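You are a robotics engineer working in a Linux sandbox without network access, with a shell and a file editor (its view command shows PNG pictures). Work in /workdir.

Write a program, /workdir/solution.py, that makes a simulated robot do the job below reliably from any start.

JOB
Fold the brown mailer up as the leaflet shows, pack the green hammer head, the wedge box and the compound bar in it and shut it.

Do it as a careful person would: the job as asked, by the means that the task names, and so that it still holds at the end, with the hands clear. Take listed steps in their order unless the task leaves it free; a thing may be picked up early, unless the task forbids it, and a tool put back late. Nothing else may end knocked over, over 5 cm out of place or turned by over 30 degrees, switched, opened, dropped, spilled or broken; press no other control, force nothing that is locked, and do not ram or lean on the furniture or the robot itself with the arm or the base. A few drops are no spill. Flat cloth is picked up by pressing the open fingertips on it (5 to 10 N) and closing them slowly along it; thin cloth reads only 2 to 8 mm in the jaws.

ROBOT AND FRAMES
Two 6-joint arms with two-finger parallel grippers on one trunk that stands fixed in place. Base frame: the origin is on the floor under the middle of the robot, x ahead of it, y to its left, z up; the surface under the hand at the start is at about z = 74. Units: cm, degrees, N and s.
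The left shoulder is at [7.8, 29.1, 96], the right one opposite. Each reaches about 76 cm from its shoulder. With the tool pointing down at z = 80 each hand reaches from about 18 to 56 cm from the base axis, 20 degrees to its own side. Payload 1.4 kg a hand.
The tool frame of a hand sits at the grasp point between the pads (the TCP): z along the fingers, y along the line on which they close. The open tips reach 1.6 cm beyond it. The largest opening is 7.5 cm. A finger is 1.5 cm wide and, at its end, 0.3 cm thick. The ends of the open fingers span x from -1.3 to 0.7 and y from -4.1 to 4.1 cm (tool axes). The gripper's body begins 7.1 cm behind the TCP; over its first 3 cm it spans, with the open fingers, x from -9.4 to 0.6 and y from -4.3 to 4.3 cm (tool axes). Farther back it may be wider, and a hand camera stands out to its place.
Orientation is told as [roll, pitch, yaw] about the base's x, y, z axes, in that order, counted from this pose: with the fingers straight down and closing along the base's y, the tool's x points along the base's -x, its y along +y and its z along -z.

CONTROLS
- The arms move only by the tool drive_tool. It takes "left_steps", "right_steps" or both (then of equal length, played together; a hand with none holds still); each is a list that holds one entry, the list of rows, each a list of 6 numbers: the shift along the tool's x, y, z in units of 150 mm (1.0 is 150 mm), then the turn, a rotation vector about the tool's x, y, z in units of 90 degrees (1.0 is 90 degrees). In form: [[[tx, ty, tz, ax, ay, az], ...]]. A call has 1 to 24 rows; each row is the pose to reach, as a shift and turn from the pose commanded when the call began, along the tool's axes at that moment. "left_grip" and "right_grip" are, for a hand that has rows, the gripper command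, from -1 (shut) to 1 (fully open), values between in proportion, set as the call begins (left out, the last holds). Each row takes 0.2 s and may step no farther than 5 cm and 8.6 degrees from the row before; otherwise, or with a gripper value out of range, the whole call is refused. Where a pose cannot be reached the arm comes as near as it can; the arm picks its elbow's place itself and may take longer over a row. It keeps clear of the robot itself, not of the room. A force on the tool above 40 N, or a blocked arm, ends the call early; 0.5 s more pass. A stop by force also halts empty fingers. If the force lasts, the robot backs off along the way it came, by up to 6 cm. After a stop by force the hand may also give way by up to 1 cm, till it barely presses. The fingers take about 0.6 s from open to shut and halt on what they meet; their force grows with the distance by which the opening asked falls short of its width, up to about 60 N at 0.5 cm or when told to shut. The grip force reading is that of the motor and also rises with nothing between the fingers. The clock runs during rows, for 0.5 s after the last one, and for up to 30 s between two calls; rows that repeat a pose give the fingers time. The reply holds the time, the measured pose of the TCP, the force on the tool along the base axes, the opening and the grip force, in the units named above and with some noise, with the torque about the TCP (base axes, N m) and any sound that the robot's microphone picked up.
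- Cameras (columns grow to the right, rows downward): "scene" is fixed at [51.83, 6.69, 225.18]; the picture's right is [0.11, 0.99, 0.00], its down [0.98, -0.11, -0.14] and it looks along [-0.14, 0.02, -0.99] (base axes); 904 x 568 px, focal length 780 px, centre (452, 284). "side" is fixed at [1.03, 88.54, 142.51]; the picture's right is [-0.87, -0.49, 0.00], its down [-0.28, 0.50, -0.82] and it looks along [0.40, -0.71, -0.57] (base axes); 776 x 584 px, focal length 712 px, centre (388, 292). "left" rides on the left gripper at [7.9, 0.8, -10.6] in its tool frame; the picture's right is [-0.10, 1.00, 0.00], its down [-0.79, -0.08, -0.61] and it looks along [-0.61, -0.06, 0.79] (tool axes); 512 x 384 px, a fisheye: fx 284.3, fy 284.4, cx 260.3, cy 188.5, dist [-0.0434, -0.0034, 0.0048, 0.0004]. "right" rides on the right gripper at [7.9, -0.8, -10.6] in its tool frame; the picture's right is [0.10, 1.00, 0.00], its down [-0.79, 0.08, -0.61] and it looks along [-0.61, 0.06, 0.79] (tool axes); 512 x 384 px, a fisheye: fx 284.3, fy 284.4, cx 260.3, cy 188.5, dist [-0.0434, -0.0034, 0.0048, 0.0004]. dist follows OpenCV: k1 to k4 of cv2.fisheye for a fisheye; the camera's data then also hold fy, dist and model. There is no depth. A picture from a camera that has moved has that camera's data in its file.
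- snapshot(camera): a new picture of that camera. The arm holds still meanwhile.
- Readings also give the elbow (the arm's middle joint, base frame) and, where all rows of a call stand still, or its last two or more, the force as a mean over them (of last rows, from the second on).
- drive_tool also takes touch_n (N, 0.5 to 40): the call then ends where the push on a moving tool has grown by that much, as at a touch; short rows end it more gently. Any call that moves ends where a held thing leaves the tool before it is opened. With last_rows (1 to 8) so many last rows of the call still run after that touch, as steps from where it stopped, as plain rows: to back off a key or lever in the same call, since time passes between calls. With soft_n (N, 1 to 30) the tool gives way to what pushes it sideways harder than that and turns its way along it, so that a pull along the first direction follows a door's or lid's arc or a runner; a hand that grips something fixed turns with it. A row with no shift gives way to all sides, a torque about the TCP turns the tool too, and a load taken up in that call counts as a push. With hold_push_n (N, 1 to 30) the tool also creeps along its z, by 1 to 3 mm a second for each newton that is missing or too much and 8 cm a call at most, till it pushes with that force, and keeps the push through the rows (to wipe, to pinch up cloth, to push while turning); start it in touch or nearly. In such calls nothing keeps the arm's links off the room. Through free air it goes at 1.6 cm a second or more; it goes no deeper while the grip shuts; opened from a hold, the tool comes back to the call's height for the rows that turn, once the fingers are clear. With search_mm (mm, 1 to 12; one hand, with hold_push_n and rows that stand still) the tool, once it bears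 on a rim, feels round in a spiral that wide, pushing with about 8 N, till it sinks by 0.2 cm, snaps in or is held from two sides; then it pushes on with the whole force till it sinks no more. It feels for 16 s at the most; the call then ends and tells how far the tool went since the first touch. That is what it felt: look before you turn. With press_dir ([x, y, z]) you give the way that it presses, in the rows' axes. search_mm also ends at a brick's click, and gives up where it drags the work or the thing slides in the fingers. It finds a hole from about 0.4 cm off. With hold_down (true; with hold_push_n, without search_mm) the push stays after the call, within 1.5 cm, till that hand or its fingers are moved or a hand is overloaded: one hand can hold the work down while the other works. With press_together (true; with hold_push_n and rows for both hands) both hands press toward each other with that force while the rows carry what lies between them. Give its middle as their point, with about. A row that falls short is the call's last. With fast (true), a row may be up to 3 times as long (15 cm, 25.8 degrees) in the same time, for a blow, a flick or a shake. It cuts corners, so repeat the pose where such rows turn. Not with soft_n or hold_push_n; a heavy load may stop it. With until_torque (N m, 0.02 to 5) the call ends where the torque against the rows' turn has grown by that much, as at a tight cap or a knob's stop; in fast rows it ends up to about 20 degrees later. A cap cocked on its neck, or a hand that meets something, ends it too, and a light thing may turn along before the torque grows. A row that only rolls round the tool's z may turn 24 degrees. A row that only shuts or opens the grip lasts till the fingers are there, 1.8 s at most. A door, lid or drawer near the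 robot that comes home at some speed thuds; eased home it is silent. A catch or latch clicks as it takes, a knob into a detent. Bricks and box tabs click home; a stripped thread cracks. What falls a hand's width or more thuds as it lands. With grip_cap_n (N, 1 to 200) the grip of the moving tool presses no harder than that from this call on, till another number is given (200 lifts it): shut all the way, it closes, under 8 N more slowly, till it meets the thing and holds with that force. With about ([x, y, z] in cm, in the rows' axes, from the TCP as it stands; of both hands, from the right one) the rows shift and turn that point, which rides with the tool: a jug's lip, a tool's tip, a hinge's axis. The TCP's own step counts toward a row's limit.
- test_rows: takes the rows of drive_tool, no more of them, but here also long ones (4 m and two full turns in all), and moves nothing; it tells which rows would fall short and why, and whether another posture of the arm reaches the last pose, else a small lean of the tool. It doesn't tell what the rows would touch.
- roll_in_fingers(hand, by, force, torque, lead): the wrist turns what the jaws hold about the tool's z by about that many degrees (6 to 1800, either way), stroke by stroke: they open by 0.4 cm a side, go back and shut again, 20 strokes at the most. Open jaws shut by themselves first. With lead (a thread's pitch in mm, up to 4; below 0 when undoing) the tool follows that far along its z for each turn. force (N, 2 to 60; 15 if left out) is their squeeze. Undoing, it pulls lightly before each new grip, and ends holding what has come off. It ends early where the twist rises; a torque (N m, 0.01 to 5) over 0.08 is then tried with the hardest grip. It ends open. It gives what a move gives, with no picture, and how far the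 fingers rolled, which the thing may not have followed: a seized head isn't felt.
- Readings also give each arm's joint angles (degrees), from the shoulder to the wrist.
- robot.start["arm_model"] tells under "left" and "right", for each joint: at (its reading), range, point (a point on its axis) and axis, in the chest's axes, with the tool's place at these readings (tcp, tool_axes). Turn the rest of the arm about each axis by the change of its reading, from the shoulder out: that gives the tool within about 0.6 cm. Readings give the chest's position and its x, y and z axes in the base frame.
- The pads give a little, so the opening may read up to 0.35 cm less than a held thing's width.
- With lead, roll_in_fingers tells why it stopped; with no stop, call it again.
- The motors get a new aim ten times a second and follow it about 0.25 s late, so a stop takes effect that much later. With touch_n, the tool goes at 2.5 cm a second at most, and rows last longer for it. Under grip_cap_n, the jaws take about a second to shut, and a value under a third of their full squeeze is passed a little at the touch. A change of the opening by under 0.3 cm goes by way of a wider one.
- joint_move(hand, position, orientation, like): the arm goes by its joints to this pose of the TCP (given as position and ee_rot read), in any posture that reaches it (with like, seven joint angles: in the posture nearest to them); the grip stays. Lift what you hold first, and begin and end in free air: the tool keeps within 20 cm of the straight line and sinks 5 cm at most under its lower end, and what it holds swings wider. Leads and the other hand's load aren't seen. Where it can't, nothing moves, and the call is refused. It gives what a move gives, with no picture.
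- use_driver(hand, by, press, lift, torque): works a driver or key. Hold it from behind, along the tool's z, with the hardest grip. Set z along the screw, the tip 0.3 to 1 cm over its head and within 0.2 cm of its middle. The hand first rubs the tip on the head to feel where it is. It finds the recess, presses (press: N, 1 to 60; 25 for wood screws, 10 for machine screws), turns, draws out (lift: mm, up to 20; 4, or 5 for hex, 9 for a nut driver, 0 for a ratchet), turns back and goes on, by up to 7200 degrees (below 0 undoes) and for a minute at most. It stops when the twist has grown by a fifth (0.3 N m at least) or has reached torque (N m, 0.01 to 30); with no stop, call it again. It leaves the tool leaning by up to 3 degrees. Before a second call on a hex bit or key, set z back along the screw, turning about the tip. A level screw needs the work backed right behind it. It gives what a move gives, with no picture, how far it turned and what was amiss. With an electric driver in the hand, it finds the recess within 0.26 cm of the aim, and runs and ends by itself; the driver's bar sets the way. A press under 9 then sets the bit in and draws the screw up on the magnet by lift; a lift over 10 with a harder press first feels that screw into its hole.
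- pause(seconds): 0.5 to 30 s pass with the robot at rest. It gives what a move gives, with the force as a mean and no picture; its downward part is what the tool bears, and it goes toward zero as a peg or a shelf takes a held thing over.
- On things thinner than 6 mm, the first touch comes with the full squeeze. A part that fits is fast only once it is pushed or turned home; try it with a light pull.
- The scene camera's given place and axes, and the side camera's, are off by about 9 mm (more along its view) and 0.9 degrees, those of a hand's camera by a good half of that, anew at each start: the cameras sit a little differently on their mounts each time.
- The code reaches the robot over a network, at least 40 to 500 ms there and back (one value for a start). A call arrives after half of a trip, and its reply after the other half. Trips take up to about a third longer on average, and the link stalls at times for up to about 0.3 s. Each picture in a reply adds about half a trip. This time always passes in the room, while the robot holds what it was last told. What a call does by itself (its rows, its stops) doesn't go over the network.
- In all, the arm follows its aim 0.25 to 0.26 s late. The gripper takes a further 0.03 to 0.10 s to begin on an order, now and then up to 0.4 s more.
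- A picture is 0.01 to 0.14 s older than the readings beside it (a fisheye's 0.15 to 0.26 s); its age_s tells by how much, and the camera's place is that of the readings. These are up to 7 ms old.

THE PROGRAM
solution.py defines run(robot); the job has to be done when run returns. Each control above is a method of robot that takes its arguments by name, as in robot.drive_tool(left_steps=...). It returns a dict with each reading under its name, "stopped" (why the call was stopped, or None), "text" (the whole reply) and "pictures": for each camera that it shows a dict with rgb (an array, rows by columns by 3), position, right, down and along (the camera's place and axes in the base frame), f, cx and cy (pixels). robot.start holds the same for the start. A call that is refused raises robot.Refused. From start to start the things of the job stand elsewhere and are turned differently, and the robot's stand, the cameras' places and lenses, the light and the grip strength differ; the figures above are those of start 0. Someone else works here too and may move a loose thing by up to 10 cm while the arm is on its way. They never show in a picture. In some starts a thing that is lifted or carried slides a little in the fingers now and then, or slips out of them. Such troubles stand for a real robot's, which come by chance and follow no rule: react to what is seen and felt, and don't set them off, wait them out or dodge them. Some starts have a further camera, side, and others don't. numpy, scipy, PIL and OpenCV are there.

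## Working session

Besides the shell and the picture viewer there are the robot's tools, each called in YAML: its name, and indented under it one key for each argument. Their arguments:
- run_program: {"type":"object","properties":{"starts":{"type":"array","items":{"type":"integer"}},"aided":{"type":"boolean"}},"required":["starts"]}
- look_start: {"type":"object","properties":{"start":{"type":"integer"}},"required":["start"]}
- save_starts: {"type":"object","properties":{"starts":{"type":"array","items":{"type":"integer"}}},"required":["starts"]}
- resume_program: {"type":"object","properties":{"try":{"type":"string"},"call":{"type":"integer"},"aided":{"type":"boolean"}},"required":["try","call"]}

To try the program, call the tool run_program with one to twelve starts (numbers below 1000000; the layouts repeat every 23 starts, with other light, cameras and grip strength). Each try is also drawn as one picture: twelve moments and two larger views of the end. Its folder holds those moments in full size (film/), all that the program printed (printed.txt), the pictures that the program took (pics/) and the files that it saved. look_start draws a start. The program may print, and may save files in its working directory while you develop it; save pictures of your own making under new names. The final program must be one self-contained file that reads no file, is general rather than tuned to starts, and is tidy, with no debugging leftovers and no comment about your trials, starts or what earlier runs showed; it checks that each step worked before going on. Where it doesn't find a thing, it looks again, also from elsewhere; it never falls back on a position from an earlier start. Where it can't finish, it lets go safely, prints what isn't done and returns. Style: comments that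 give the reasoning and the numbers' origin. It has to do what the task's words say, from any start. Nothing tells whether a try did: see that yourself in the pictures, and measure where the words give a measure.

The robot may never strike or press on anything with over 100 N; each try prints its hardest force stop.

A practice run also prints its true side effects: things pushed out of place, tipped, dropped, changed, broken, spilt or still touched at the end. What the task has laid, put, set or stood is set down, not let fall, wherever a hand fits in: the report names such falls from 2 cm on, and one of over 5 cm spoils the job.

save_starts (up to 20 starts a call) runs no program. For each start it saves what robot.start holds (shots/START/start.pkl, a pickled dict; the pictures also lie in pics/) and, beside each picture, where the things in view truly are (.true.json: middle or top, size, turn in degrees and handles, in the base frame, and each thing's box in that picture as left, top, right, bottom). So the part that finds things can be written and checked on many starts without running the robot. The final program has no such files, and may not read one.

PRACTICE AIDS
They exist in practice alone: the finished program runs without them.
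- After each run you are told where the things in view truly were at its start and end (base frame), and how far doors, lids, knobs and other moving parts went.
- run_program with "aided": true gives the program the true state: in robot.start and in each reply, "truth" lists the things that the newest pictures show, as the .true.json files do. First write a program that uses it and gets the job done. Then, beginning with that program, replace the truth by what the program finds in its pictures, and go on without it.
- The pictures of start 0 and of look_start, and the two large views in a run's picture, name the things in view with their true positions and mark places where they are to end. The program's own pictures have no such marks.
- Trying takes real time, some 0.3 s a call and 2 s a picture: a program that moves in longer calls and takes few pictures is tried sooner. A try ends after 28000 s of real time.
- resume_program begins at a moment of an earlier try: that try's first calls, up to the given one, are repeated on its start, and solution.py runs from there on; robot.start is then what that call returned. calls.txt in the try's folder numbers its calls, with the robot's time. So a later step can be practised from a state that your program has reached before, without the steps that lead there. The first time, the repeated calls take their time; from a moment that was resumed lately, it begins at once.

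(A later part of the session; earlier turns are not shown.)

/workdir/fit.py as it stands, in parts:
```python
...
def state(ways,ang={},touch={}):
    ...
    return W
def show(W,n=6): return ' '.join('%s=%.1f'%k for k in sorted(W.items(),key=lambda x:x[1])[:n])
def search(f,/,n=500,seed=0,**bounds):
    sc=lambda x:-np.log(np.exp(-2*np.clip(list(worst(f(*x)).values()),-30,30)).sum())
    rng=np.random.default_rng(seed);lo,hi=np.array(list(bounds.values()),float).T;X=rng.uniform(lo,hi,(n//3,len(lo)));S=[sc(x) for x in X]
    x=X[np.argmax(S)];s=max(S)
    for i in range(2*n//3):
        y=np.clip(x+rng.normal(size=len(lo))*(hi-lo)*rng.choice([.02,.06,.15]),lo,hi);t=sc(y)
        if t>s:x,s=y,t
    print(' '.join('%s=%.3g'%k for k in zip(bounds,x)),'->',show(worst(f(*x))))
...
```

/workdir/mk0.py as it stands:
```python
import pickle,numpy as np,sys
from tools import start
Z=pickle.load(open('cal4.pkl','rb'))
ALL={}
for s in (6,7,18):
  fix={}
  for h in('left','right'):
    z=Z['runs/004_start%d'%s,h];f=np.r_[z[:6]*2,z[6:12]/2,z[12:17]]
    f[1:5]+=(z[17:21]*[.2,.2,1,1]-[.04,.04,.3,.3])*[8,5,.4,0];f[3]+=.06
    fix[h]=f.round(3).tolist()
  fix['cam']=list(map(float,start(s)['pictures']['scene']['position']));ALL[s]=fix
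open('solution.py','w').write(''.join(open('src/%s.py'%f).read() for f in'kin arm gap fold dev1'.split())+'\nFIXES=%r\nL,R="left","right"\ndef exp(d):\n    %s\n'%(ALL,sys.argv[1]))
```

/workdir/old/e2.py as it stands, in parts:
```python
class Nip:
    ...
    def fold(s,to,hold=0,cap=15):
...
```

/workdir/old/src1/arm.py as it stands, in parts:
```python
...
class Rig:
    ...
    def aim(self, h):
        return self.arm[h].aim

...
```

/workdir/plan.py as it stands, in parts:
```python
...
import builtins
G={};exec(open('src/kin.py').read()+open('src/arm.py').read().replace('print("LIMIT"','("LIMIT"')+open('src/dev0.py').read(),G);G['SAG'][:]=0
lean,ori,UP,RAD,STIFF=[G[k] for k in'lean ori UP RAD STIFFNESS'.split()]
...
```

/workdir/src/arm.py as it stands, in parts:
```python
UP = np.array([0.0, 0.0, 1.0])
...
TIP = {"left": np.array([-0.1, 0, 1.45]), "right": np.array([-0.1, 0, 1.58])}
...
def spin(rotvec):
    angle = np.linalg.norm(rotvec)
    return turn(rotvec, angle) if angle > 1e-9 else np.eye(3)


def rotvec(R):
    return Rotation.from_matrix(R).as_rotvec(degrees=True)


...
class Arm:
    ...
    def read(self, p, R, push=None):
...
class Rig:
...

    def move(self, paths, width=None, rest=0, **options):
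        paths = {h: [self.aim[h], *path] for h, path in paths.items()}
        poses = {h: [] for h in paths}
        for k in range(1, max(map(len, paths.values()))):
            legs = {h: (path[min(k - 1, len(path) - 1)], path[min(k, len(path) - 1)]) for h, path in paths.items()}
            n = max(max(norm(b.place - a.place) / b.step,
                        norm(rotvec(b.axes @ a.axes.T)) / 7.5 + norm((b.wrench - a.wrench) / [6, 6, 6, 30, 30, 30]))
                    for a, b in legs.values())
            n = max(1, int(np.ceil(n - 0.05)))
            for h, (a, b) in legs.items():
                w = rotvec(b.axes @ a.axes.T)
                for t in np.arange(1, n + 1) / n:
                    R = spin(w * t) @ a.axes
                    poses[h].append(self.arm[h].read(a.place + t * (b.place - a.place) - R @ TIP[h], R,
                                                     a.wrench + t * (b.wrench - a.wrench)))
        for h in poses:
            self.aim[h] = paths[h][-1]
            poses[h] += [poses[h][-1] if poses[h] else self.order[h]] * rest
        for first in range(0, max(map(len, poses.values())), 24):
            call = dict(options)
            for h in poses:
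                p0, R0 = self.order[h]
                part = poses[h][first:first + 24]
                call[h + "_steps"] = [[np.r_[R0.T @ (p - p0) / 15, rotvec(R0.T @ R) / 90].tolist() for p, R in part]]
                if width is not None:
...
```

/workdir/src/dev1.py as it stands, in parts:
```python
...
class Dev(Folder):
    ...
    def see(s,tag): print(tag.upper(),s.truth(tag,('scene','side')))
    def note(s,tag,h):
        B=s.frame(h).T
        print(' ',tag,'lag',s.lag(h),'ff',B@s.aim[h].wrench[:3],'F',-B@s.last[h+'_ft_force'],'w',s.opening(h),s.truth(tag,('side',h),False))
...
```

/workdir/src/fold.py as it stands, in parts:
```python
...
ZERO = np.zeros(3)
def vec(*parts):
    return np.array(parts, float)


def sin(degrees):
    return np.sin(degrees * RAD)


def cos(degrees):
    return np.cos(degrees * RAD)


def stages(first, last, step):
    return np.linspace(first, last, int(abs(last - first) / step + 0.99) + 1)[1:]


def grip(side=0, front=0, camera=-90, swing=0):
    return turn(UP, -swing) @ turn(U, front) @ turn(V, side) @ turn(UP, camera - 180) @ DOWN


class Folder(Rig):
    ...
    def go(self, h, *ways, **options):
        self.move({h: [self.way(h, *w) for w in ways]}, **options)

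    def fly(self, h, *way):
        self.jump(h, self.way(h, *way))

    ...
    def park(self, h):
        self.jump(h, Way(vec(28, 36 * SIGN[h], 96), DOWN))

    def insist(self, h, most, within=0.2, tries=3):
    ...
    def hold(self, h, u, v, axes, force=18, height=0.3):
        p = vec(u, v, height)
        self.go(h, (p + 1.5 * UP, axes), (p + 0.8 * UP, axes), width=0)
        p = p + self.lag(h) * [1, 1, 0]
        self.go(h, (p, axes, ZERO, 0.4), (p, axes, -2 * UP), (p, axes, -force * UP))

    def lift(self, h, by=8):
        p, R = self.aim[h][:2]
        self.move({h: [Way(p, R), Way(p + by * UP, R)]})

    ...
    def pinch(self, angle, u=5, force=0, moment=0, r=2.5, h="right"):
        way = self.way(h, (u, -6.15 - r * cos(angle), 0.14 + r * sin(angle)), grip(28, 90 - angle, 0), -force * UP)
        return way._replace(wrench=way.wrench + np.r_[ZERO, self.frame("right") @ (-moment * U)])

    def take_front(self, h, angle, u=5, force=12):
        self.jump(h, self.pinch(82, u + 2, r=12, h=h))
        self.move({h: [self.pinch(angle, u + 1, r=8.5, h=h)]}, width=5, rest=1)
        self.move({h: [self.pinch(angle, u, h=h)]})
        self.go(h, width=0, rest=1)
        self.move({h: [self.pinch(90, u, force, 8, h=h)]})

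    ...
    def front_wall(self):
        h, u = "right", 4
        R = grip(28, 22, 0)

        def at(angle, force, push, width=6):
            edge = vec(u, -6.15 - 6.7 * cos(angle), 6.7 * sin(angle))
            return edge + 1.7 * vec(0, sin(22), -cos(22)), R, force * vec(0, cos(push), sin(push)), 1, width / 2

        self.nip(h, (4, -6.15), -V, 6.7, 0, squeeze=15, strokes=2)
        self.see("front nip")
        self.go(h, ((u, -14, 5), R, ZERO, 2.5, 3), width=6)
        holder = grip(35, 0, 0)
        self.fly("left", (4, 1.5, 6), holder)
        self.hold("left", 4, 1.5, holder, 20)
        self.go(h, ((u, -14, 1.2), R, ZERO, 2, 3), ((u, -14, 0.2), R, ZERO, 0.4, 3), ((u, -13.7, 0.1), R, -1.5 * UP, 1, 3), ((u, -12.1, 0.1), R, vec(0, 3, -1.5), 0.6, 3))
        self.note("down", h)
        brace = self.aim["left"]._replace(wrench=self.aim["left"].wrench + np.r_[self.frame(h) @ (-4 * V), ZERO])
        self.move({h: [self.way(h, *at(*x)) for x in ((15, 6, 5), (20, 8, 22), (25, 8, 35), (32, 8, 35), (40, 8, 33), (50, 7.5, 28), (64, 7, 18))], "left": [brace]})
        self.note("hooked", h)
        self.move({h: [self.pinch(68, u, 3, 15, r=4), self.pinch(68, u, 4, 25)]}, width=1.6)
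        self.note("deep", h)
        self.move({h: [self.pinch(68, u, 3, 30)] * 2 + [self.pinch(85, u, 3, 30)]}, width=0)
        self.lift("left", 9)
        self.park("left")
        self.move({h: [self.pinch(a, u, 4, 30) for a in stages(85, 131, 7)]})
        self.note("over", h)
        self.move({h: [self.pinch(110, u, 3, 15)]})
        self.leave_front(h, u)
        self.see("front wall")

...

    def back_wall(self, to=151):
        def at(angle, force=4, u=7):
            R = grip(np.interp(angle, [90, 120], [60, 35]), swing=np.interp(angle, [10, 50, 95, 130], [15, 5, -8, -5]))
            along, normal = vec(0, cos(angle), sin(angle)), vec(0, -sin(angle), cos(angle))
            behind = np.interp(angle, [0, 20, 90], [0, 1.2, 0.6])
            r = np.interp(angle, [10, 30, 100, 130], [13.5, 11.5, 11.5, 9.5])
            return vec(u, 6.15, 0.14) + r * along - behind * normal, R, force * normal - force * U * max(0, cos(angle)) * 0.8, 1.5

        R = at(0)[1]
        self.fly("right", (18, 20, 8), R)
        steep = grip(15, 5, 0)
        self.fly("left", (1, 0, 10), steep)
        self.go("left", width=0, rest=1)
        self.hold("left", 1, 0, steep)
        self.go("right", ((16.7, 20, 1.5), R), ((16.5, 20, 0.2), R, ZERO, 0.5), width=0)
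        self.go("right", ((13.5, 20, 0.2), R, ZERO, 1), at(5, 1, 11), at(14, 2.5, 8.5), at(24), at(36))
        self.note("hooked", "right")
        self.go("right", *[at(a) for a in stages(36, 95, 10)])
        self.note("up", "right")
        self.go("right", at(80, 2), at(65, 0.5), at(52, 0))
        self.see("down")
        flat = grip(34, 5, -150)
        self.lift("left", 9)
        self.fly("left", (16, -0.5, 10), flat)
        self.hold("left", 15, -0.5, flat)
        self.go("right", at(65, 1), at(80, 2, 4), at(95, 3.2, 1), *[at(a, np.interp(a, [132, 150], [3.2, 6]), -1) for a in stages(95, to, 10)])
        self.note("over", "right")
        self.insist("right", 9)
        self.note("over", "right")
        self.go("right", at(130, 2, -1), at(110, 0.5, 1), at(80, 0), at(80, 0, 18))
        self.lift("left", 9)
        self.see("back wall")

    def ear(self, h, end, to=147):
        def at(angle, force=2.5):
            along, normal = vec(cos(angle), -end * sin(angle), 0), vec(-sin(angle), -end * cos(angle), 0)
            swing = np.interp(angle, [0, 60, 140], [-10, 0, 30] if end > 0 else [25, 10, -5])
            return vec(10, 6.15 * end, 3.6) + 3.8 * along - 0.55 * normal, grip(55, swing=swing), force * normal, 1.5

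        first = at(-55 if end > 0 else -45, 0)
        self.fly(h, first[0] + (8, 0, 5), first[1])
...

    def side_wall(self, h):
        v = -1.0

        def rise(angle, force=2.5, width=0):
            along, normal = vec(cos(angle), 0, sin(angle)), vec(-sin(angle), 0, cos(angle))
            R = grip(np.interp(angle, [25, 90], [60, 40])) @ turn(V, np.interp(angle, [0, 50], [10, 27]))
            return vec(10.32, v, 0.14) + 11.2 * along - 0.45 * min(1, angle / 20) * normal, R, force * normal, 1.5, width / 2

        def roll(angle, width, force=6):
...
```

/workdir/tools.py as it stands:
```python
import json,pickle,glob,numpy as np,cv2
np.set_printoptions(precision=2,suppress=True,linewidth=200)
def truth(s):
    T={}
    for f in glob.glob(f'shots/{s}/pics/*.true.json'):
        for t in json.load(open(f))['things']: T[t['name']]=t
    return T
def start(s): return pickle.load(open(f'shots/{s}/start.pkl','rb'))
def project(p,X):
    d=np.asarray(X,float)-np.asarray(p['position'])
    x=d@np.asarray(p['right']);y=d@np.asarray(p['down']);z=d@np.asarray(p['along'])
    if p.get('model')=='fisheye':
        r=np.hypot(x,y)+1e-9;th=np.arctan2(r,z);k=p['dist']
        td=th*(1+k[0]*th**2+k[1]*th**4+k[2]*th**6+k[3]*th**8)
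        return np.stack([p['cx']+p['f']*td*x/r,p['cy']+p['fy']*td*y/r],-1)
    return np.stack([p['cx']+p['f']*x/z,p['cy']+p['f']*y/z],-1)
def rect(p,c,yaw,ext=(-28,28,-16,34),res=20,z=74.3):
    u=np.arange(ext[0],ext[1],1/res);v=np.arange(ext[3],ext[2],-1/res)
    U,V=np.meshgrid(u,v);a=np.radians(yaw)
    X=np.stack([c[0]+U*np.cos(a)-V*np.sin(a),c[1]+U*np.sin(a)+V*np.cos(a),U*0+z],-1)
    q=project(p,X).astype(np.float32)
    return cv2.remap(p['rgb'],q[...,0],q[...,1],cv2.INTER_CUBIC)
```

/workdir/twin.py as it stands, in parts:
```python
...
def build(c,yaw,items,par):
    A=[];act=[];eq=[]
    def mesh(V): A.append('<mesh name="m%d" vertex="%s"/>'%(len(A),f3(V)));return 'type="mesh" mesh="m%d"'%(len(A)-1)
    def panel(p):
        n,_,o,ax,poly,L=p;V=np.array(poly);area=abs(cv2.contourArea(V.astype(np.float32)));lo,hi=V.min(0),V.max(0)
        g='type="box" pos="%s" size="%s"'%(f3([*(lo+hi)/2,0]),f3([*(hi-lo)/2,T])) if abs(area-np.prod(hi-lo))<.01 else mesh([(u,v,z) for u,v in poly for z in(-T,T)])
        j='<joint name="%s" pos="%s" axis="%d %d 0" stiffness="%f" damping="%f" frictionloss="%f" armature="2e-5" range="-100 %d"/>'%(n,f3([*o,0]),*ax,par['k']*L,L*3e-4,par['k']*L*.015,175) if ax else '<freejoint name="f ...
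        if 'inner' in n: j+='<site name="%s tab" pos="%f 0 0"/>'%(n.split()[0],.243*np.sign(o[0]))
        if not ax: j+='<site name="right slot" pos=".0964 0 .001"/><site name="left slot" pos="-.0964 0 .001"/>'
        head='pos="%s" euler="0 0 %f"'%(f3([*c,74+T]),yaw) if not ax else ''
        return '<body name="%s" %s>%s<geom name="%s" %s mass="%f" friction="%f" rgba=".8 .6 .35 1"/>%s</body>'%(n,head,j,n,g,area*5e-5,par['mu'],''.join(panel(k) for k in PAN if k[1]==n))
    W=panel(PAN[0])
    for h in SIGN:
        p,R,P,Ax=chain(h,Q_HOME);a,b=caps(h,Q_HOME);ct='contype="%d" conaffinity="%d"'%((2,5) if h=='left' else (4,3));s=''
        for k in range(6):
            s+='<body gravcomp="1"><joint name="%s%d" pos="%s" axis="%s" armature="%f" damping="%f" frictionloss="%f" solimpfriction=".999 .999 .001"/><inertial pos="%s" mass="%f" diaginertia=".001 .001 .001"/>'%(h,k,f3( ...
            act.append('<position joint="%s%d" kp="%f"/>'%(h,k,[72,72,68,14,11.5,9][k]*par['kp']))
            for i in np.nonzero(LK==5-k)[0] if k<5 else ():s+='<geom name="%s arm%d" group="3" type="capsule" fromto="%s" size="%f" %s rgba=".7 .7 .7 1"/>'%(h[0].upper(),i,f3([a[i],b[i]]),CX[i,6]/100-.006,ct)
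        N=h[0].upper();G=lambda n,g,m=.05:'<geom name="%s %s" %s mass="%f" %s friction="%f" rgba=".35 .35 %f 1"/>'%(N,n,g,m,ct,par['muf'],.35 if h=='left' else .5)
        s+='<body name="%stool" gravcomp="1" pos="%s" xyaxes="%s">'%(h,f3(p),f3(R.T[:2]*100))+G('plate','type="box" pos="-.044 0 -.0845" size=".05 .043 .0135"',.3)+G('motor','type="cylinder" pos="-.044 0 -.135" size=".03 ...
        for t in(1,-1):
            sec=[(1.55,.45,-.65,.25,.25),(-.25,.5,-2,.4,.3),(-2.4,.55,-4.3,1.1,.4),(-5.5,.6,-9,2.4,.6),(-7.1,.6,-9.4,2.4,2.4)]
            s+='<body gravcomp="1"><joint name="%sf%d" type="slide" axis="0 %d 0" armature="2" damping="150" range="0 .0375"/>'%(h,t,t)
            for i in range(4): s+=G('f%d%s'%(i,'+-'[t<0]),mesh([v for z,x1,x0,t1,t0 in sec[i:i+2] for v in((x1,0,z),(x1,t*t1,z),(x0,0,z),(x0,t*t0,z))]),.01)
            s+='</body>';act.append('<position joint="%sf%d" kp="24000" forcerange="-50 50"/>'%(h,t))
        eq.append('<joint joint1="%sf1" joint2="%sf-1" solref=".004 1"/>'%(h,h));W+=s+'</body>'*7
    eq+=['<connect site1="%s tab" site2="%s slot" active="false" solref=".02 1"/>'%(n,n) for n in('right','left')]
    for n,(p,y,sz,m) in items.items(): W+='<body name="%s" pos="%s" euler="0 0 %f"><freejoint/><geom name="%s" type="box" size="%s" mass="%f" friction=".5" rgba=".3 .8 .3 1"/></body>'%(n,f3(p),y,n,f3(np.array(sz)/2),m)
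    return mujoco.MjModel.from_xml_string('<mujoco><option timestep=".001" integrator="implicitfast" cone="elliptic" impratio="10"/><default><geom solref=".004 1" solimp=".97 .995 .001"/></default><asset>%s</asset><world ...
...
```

View /workdir/v/a.png

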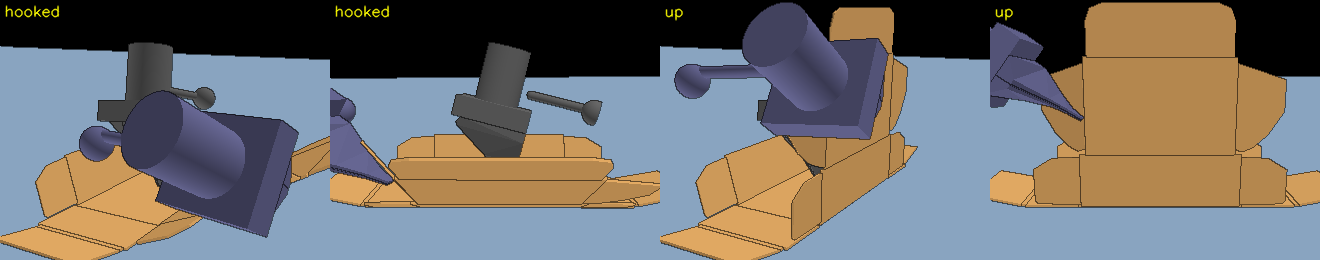

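```bash
cd /workdir && cat > t.py <<'E'
from fit import *
H=((5,-6.15,2.6),grip(28,0,0),-12*UP)
def ear(end,a,R_):
    al,n=vec(cos(a),-end*sin(a),0),vec(-sin(a),-end*cos(a),0);e='rbe' if end>0 else 'rfe'
    W=state({R:(vec(10,6.15*end,2.4)+4.2*al-.6*n,R_,2.5*n),L:H},{'fw':90,'bw':92,'rlw':12,'riw':12,'rbe':82,e:a},{L:'fw'})
    return {k:v+(2 if k.startswith('R f0') else 1.3 if k.startswith('R f1') else 0) for k,v in W.items() if k[0]!='L'}
for end in(1,-1):
  for cam in((-175,-130),(-120,-60),(-40,40)):
    print(end,cam)
    for aa in((-40,0),(40,70),(110,148)):
      search(lambda s,f,c:[ear(end,a,grip(s,f,c)) for a in aa],n=150,s=(0,60),f=(-15,35),c=cam)
E
sed -i 's/def show(W,n=6)/def show(W,n=4)/' fit.py; python3 t.py
```

```text
1 (-175, -130)
s=47 f=-15 c=-147 -> R f2:rbe=2.0 R f1:rbe=2.0 R f0:rbe=2.6 R plate:riw=3.3
s=34.8 f=1.64 c=-162 -> R f2:rbe=2.5 R plate:rlw=2.5 R f2:riw=2.7 R f2:rlw=2.8
s=17.1 f=29.6 c=-175 -> R plate:rlw=1.4 R plate:rfe=1.9 R f1:row=2.3 R f2:rbe=2.5
1 (-120, -60)
s=60 f=-15 c=-60.4 -> R f1:rbe=2.0 R f0:rbe=2.1 R f2:rbe=2.3 bodyr=3.4
s=54.5 f=-10.9 c=-81.8 -> R f0:rbe=3.1 R plate:rlw=3.1 R plate:riw=3.3 R f2:rbe=3.3
s=59.9 f=32.4 c=-120 -> R plate:rlw=0.7 R f2:rbe=1.8 R f2:bw=1.9 R f3:rlw=2.1
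1 (-40, 40)
s=60 f=-15 c=-40 -> R f1:rbe=2.0 R f0:rbe=2.1 R f2:rbe=2.3 bodyr=3.4
s=60 f=17.3 c=26.6 -> R f1:rbe=2.1 R f0:rbe=2.8 R f2:rbe=2.8 limr=3.0
s=21.8 f=25.5 c=-3.22 -> R f1:rbe=1.8 R plate:rlw=2.3 hand=2.4 R f2:rbe=2.4
-1 (-175, -130)
s=1.67 f=35 c=-163 -> R f1:rfe=2.1 R f2:rfe=2.4 R f0:rfe=2.6 bodyr=3.1
s=34 f=26.5 c=-137 -> R f2:rfe=3.1 R f0:rfe=3.1 R f1:rfe=3.4 bodyr=3.7
s=35.7 f=1.9 c=-157 -> R f2:rfe=1.4 R f2:fw=1.5 R arm10:rlw=1.7 R f1:row=2.3
-1 (-120, -60)
s=47.7 f=35 c=-60 -> R f1:rfe=1.9 R f2:rfe=2.2 R f0:rfe=2.5 bodyr=3.4
s=33.1 f=35 c=-120 -> R f0:rfe=3.1 R f1:rfe=3.2 R f2:rfe=3.3 bodyr=3.7
s=58.8 f=27.5 c=-120 -> R f2:rbe=1.5 R f2:rfe=1.7 R f2:fw=1.9 R plate:rlw=2.1
-1 (-40, 40)
s=0.113 f=31.4 c=-2.08 -> R f2:rfe=2.4 R f1:rfe=2.8 R f0:rfe=3.0 R f2:fw=3.1
s=47.1 f=35 c=-39.5 -> R f2:rfe=3.0 R f0:rfe=3.1 R f1:rfe=3.1 bodyr=3.4
s=48.4 f=0.37 c=-4.69 -> R f2:rfe=1.8 R f2:fw=2.1 R arm10:rlw=2.3 R cam:riw=2.4
```

```bash
cd /workdir && python3 - <<'E'
s=open('src/fold.py').read()
s=s.replace('''        self.move({h: [self.pinch(68, u, 3, 15, r=4), self.pinch(68, u, 4, 25)]}, width=1.6)
''','''        self.go(h, at(68, 7, 10, 3), at(68, 8, -5, 4.2))
''').replace("def at(angle, force, push, width=6):","def at(angle, force, push, bite=1.7):").replace("edge + 1.7 * vec","edge + bite * vec").replace("sin(push)), 1, width / 2\n\n        self.nip","sin(push)), 1, 3\n\n        self.nip")
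s=s.replace("[self.pinch(68, u, 3, 30)] * 2 + [self.pinch(85, u, 3, 30)]}, width=0)","[self.pinch(68, u, 3, 30)] * 2 + [self.pinch(75, u, 3, 30)]}, width=0)")
a=s.index("    def back_wall");b=s.index("    def side_wall")
s=s[:a]+'''    def back_wall(self, to=151):
        def at(angle, force=3.2, out=0):
            R = grip(np.interp(angle, [95, 135], [60, 38]), swing=np.interp(angle, [10, 50, 95, 130], [15, 3, -8, -5]))
            along, normal = vec(0, cos(angle), sin(angle)), vec(0, -sin(angle), cos(angle))
            behind = np.interp(angle, [0, 20, 90], [0, 1.0, 0.6])
            r, u = np.interp(angle, [110, 135], [13, 9.5]), np.interp(angle, [30, 80, 110, 135], [8, 6.5, 6.5, 4])
            return vec(u + out, 6.15, 0.14) + r * along - behind * normal, R, force * normal - force * U * max(0, cos(angle)) * 0.8, 1.5

        R = at(0)[1]
        self.fly("right", (18, 20, 8), R)
        steep = grip(12, 12, 0)
        self.fly("left", (1, -0.5, 10), steep)
        self.go("left", width=0, rest=1)
        self.hold("left", 1, 0.5, steep)
        self.go("right", ((16.7, 19.5, 1.5), R), ((16.5, 19.5, 0.2), R, ZERO, 0.5), width=0)
        self.go("right", ((13.5, 19.5, 0.2), R, ZERO, 1), at(5, 1, 3), at(14, 2.5, 0.5), at(24), at(36))
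        self.note("hooked", "right")
        self.go("right", *[at(a) for a in stages(36, 90, 10)])
        self.note("up", "right")
        self.go("right", at(75, 2), at(62, 0.5), at(48, 0))
        self.see("down")
        flat = grip(34, 5, -150)
        self.lift("left", 9)
        self.fly("left", (16, -0.5, 10), flat)
        self.hold("left", 15, -0.5, flat, 20)
        self.go("right", at(62, 0.8), at(76, 1.8), *[at(a, np.interp(a, [110, 132, 150], [2.8, 3.4, 6])) for a in stages(76, to, 10)])
        self.note("over", "right")
        self.insist("right", 9)
        self.note("over", "right")
        self.go("right", at(135, 2), at(120, 1), at(100, 0), at(78, 0), at(78, 0, 12))
        self.lift("left", 9)
        self.see("back wall")

    def ear(self, h, end, to=147):
        def at(angle, force=2.5):
            along, normal = vec(cos(angle), -end * sin(angle), 0), vec(-sin(angle), -end * cos(angle), 0)
            leans = [(45, -10, -150), (36, 2, -160), (22, 24, -170)] if end > 0 else [(25, 18, -150), (33, 18, -148), (35, 4, -157)]
            R = grip(*[np.interp(angle, [-10, 55, 125], column) for column in zip(*leans)])
            return vec(10, 6.15 * end, 3) + 4 * along - 0.55 * normal, R, force * normal, 1.5

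        first = at(-55 if end > 0 else -45, 0)
        self.fly(h, first[0] + (8, 0, 5), first[1])
        self.go(h, (first[0] + (5, 0, 2), first[1]), first, *[at(a, np.interp(a, [-20, 20], [0, 2.5])) for a in stages(-40, to, 15)], width=0)
        self.note("ear", h)
        self.insist(h, 6)
        self.note("ear", h)
        self.go(h, at(125, 1), at(100, 0), ((15, 0, 6), at(55)[1]), ((20, 0, 9), at(55)[1]))
        self.see("ear")

'''+s[b:]
open('src/fold.py','w').write(s)
E
python3 mk0.py "d.park(L);d.park(R)
    if d.twin: d.nip=lambda *a,**k:d.fly(R,(7,-9,9),grip(0,0,0))
    d.front_wall();d.carry(R,(38,-3),-100);d.back_wall();d.park(L);d.carry(R,(40,0),-90)" && python3 dry.py c=40,-3 yaw=-95 set=fw:14,rlw:12,riw:11,liw:11 save=s1 | tail -n +7 && python3 mk0.py "d.park(L);d.park(R);d.side(R)" && python3 dry.py load=s1 save=s2 view=-40,-60,45
```

```text
  deep lag [ 0.7  0.5 -1. ] ff [-0.   8.  -0.7] F [ -2.3  13.5 -12.6] w 6.04 t17 (40 -3 -95 0) 
        L f0:floor=23/17 R f0:fw=25/6 R f1:fw=107/52 R f2:fw=167/70 | 
FAIL Refused('row 0 too long 5.2 [-7.1  1.4  1.1]') [('front_wall', 371), ('move', 203), ('drive_tool', 128)]
FAIL t17 (40 -3 -95 0) 
         | 
real 2 s
HELD t27 (48.1 2 -67 0) fw=30 liw=11 riw=11 rlw=12
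        L f0:floor=22/0 L f0:fw=92/0 L f0:table=5/4 R f0:fw=9/0 R f1:fw=6/0 R f2:fw=2/0 | 
FAIL ValueError('out of reach right [ 65.4 -13.4  83.1]') [('side', 471), ('ear', 428), ('fly', 278), ('jump', 172), ('read', 124)]
FAIL t27 (48.1 2 -67 0) 
         | 
real 1 s
```

```bash
cd /workdir && python3 - <<'E'
s=open('src/arm.py').read()
a=s.index("            n = max(max(norm(b.place");b=s.index("        for h in poses:\n            self.aim[h] = paths")
s=s[:a]+'''            n = max(1, *(int(norm(b.place - a.place) / b.step + 0.95) for a, b in legs.values()),
                    *(int(norm((b.wrench - a.wrench)[:3]) / 6 + 0.95) for a, b in legs.values()))
            while True:
                rows = {h: [self.between(h, a, b, i / n) for i in range(1, n + 1)] for h, (a, b) in legs.items()}
                size = max(max(norm(q - p) / 4.8, norm(rotvec(R.T @ S)) / 8.4) for h in rows
                           for (p, R), (q, S) in zip([[self.order[h], *poses[h]][-1], *rows[h]], rows[h]))
                if size <= 1:
                    break
                n = int(n * size) + 1
            for h in rows:
                poses[h] += rows[h]
'''+s[b:]
s=s.replace("    def move(self",'''    def between(self, h, a, b, t):
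        R = spin(rotvec(b.axes @ a.axes.T) * t) @ a.axes
        return self.arm[h].read(a.place + t * (b.place - a.place) - R @ TIP[h], R, a.wrench + t * (b.wrench - a.wrench))

    def move(self''')
open('src/arm.py','w').write(s)
s=open('src/fold.py').read()
a=s.index("        self.go(h, at(68, 7, 10, 3)");b=s.index("        self.move({h: [self.pinch(a, u, 4, 30)")
s=s[:a]+'''        self.go(h, at(78, 6.5, 5, 2), at(90, 6, -8, 2.2), at(98, 6, -15, 2.4))
        self.note("up", h)
        self.go(h, at(80, 3, 0, 2.2), at(60, 1, 0, 2.2), at(35, 0, 0, 1))
        self.lift("left", 9)
        self.park("left")
        self.lift(h, 5)
        self.see("front up")
        self.take_front(h, 68, u, 2)
'''+s[b:]
s=s.replace("stages(85, 131, 7)","stages(90, 131, 7)").replace("r=8.5, h=h)]}, width=5, rest=1)","r=8.5, h=h)]}, width=7, rest=1)")
open('src/fold.py','w').write(s)
E
python3 mk0.py "d.park(L);d.park(R)
    if d.twin: d.nip=lambda *a,**k:d.fly(R,(7,-9,9),grip(0,0,0))
    d.front_wall();d.carry(R,(38,-3),-100);d.back_wall();d.park(L);d.carry(R,(40,0),-90)" && python3 dry.py c=40,-3 yaw=-95 set=fw:14,rlw:12,riw:11,liw:11 save=s1 | tail -n +7 && python3 mk0.py "d.park(L);d.park(R);d.side(R)" && python3 dry.py load=s1 save=s2 view=-40,-60,45
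```

```text
  up lag [0.2 2.8 1. ] ff [-0.   5.8 -1.6] F [-0.5 13.7 -4.4] w 6.04 t18 (40 -3 -95 0) fw=74
        L f0:floor=22/21 R f0:fw=10/6 R f1:fw=4/4 | 
FRONT UP t25 (40.2 -3.1 -94 0) fw=35
        L f0:floor=25/0 R f0:fw=7/0 R f1:fw=5/0 | 
  over lag [-0.4  1.1  0.5] ff [ 0.  0. -4.] F [-0.6  4.1 -2.3] w -0.09 t32 (44.5 -1.8 -87 3) fw=16
        R f0:fw=5/2 | 
FRONT WALL t36 (43.7 -2 -89 0) fw=24
        R f0:fw=3/0 | 
CARRIED t46 (43.7 -2 -89 0) 
        R f0:fw=2/0 | 
FAIL ValueError('out of reach right [ 63.6 -20.9  82.8]') [('back_wall', 404), ('fly', 283), ('jump', 172), ('read', 124)]
FAIL t46 (43.7 -2 -89 0) 
         | 
real 5 s
HELD t55 (43.4 -2 -89 15) fw=16 liw=11 riw=11 rlw=12
        L f0:fw=5/5 | 
FAIL ValueError('out of reach right [ 53.7 -22.7  83.1]') [('side', 479), ('ear', 436), ('fly', 283), ('jump', 172), ('read', 124)]
FAIL t55 (43.4 -2 -89 15) 
         | 
real 1 s
```

```bash
cd /workdir && python3 - <<'E'
s=open('twin.py').read()
s=s.replace("for z,x1,x0,t1,t0 in sec[i:i+2] for v in((x1,0,z),(x1,t*t1,z),(x0,0,z),(x0,t*t0,z))]","for z,x1,x0,t1,t0 in (sec[i:i+2] if i else [sec[0],(-.25,.5,-2,.38,.3),(-7.1,.6,-7.1,.38,.3)]) for v in((x1-.03*(i>0),t*.1*(i>0),z),(x1-.03*(i>0),t*(t1-.05*(i==1)),z),(x0,t*.1*(i>0),z),(x0,t*(t0-.05*(i==1)),z))]")
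open('twin.py','w').write(s)
E
python3 mk0.py "d.park(L);d.park(R)
    if d.twin: d.nip=lambda *a,**k:d.fly(R,(7,-9,9),grip(0,0,0))
    d.front_wall();d.carry(R,(38,-3),-100);d.back_wall();d.park(L);d.carry(R,(40,0),-90)" && python3 dry.py c=40,-3 yaw=-95 set=fw:14,rlw:12,riw:11,liw:11 save=s1 | tail -n +7 && python3 mk0.py "d.park(L);d.park(R);d.side(R)" && python3 dry.py load=s1 save=s2 view=-40,-60,45
```

```text
  up lag [0.2 2.8 1. ] ff [-0.   5.8 -1.6] F [-0.6 13.2 -4.5] w 6.04 t17 (40 -3 -95 0) fw=74
        L f0:floor=22/21 R f0:fw=10/9 | 
FRONT UP t25 (40.2 -3.1 -94 0) fw=36
        L f0:floor=22/0 R f0:fw=9/0 | 
  over lag [-0.5  1.1  0.5] ff [ 0.  0. -4.] F [-0.6  4.1 -2.3] w -0.09 t32 (44.6 -1.8 -87 4) fw=16
        R f0:fw=4/2 | 
FRONT WALL t36 (43.8 -2 -89 0) fw=24
        R f0:fw=3/0 | 
CARRIED t45 (43.7 -2 -89 0) 
        R f0:fw=2/0 | 
FAIL ValueError('out of reach right [ 63.6 -20.9  82.8]') [('back_wall', 404), ('fly', 283), ('jump', 172), ('read', 124)]
FAIL t45 (43.7 -2 -89 0) 
         | 
real 5 s
HELD t54 (43.5 -1.9 -89 15) fw=16 liw=11 riw=11 rlw=12
        L f0:fw=5/5 | 
FAIL ValueError('out of reach right [ 53.8 -22.6  83.1]') [('side', 479), ('ear', 436), ('fly', 283), ('jump', 172), ('read', 124)]
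FAIL t54 (43.5 -1.9 -89 15) 
         | 
real 1 s
```

```bash
cd /workdir && python3 - <<'E'
s=open('src/fold.py').read()
s=s.replace("self.go(h, at(78, 6.5, 5, 2), at(90, 6, -8, 2.2), at(98, 6, -15, 2.4))","self.go(h, at(78, 8, 12), at(88, 8, 0), at(95, 8, -8))\n        self.insist(h, 12, 0.8, 1)").replace("at(80, 3, 0, 2.2), at(60, 1, 0, 2.2)","at(80, 4, 10), at(60, 1, 20)")
open('src/fold.py','w').write(s)
E
python3 mk0.py "d.park(L);d.park(R)
    if d.twin: d.nip=lambda *a,**k:d.fly(R,(7,-9,9),grip(0,0,0))
    d.front_wall();d.carry(R,(38,-3),-100);d.back_wall();d.park(L);d.carry(R,(40,0),-90)" && python3 dry.py c=40,-3 yaw=-95 fr=.7 M=.018 set=fw:14,rlw:12,riw:11,liw:11 save=s1 | tail -n +7 && python3 mk0.py "d.park(L);d.park(R);d.side(R)" && python3 dry.py load=s1 save=s2 view=-40,-60,45
```

```text
  up lag [ 0.2 -0.1 -0. ] ff [-0.   7.9 -1.1] F [0.3 8.8 0.4] w 6.03 t17 (40 -3 -95 0) fw=107
        L f0:floor=21/20 R f0:fw=8/6 | 
FRONT UP t24 (40 -3 -95 0) fw=56
        L f0:floor=21/0 R f0:fw=6/0 | 
  over lag [-0.1  0.3 -0. ] ff [ 0.  0. -4.] F [-0.5  2.4 -4.1] w 0.24 t32 (39.7 -3 -96 0) fw=132
        R f0:fw=190/111 | 
FRONT WALL t36 (40.2 -3 -95 0) fw=74
        R f0:fw=139/0 | 
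CARRIED t45 (38.1 -3.1 -100 0) 
        R f0:fw=163/0 | 
  hooked lag [-1.4 -1.   0.4] ff [-2.1 -1.9  2.6] F [-5.7 -1.6  2.9] w -0.09 t57 (38.6 -2.7 -96 0) bw=25 l=5 rlw=44
        L f0:floor=23/18 R f0:rlw=6/5 R f1:rlw=5/1 R f2:rlw=3/2 | 
  up lag [-2.7 -1.6  1.1] ff [-0.  -3.2  0. ] F [-11.6  -5.6  -0.9] w -0.09 t60 (38.8 -2.5 -95 0) bw=85 rlw=31
        L f0:floor=20/19 R f0:rlw=10/9 R f1:rlw=1/0 R f2:rlw=5/0 | arm=2.3
DOWN t62 (38.8 -2.5 -95 0) bw=59 l=2 rlw=21
        L f0:floor=19/19 R f0:lid=3/0 R f0:rlw=6/0 R f2:rlw=1/1 | 
  over lag [-0.1  1.3 -0.1] ff [ 0.  -2.9 -5.2] F [-0.6 -3.  -6.5] w -0.09 t73 (36.8 -1.4 -100 0) bw=145 l=5 lbe=-3 rbe=-3 rlw=16
        L f0:floor=18/0 L f0:low=21/20 R f0:lid=6/6 R f1:lid=2/0 R f1:rlw=2/0 R f2:rlw=1/0 floor:lbe=28/28 floor:rbe=28/28 lbe:low=12/12 lfe:low=1/0 rbe:row=12/12 | 
  over lag [0.1 0.  0.2] ff [-1.7  0.7 -7.8] F [-1.1  1.5 -6.9] w -0.09 t74 (36.8 -1.4 -100 0) bw=142 l=2
        L f0:low=20/20 R f0:lid=8/5 floor:lbe=28/13 floor:rbe=28/13 lbe:low=12/7 rbe:row=12/7 | 
BACK WALL t81 (36.7 -1.4 -100 0) bw=81 l=-0 lbe=-0 rbe=-0
        L f0:low=20/0 R f0:lid=5/0 floor:lbe=13/0 floor:rbe=13/0 lbe:low=7/0 rbe:row=7/0 | 
CARRIED t92 (37.5 1.8 -121 13) bw=107 fw=13 l=18
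        R f0:bw=12/0 R f0:lid=28/0 R f0:rlw=14/1 R plate:tf=1/0 floor:lbe=135/0 floor:rbe=135/0 fw:rlw=2/0 fw:tf=2/0 lbe:low=24/0 rbe:row=24/0 rfe:rlw=3/0 | 
real 13 s
HELD t101 (37.5 1.7 -122 7) bw=85 fw=8 l=14 liw=11 riw=11 rlw=15
        L f0:fw=3/3 R f0:rlw=1/0 | 
FAIL ValueError('LIMIT right [ 33.1 -12.1  78.3] [ 16.  24. 156. -30.  64. 122.]') [('side', 480), ('ear', 438), ('go', 280), ('move', 189), ('between', 179), ('read', 130)]
FAIL t102 (37.5 1.7 -122 7) 
        L f0:fw=3/3 | 
real 1 s
```

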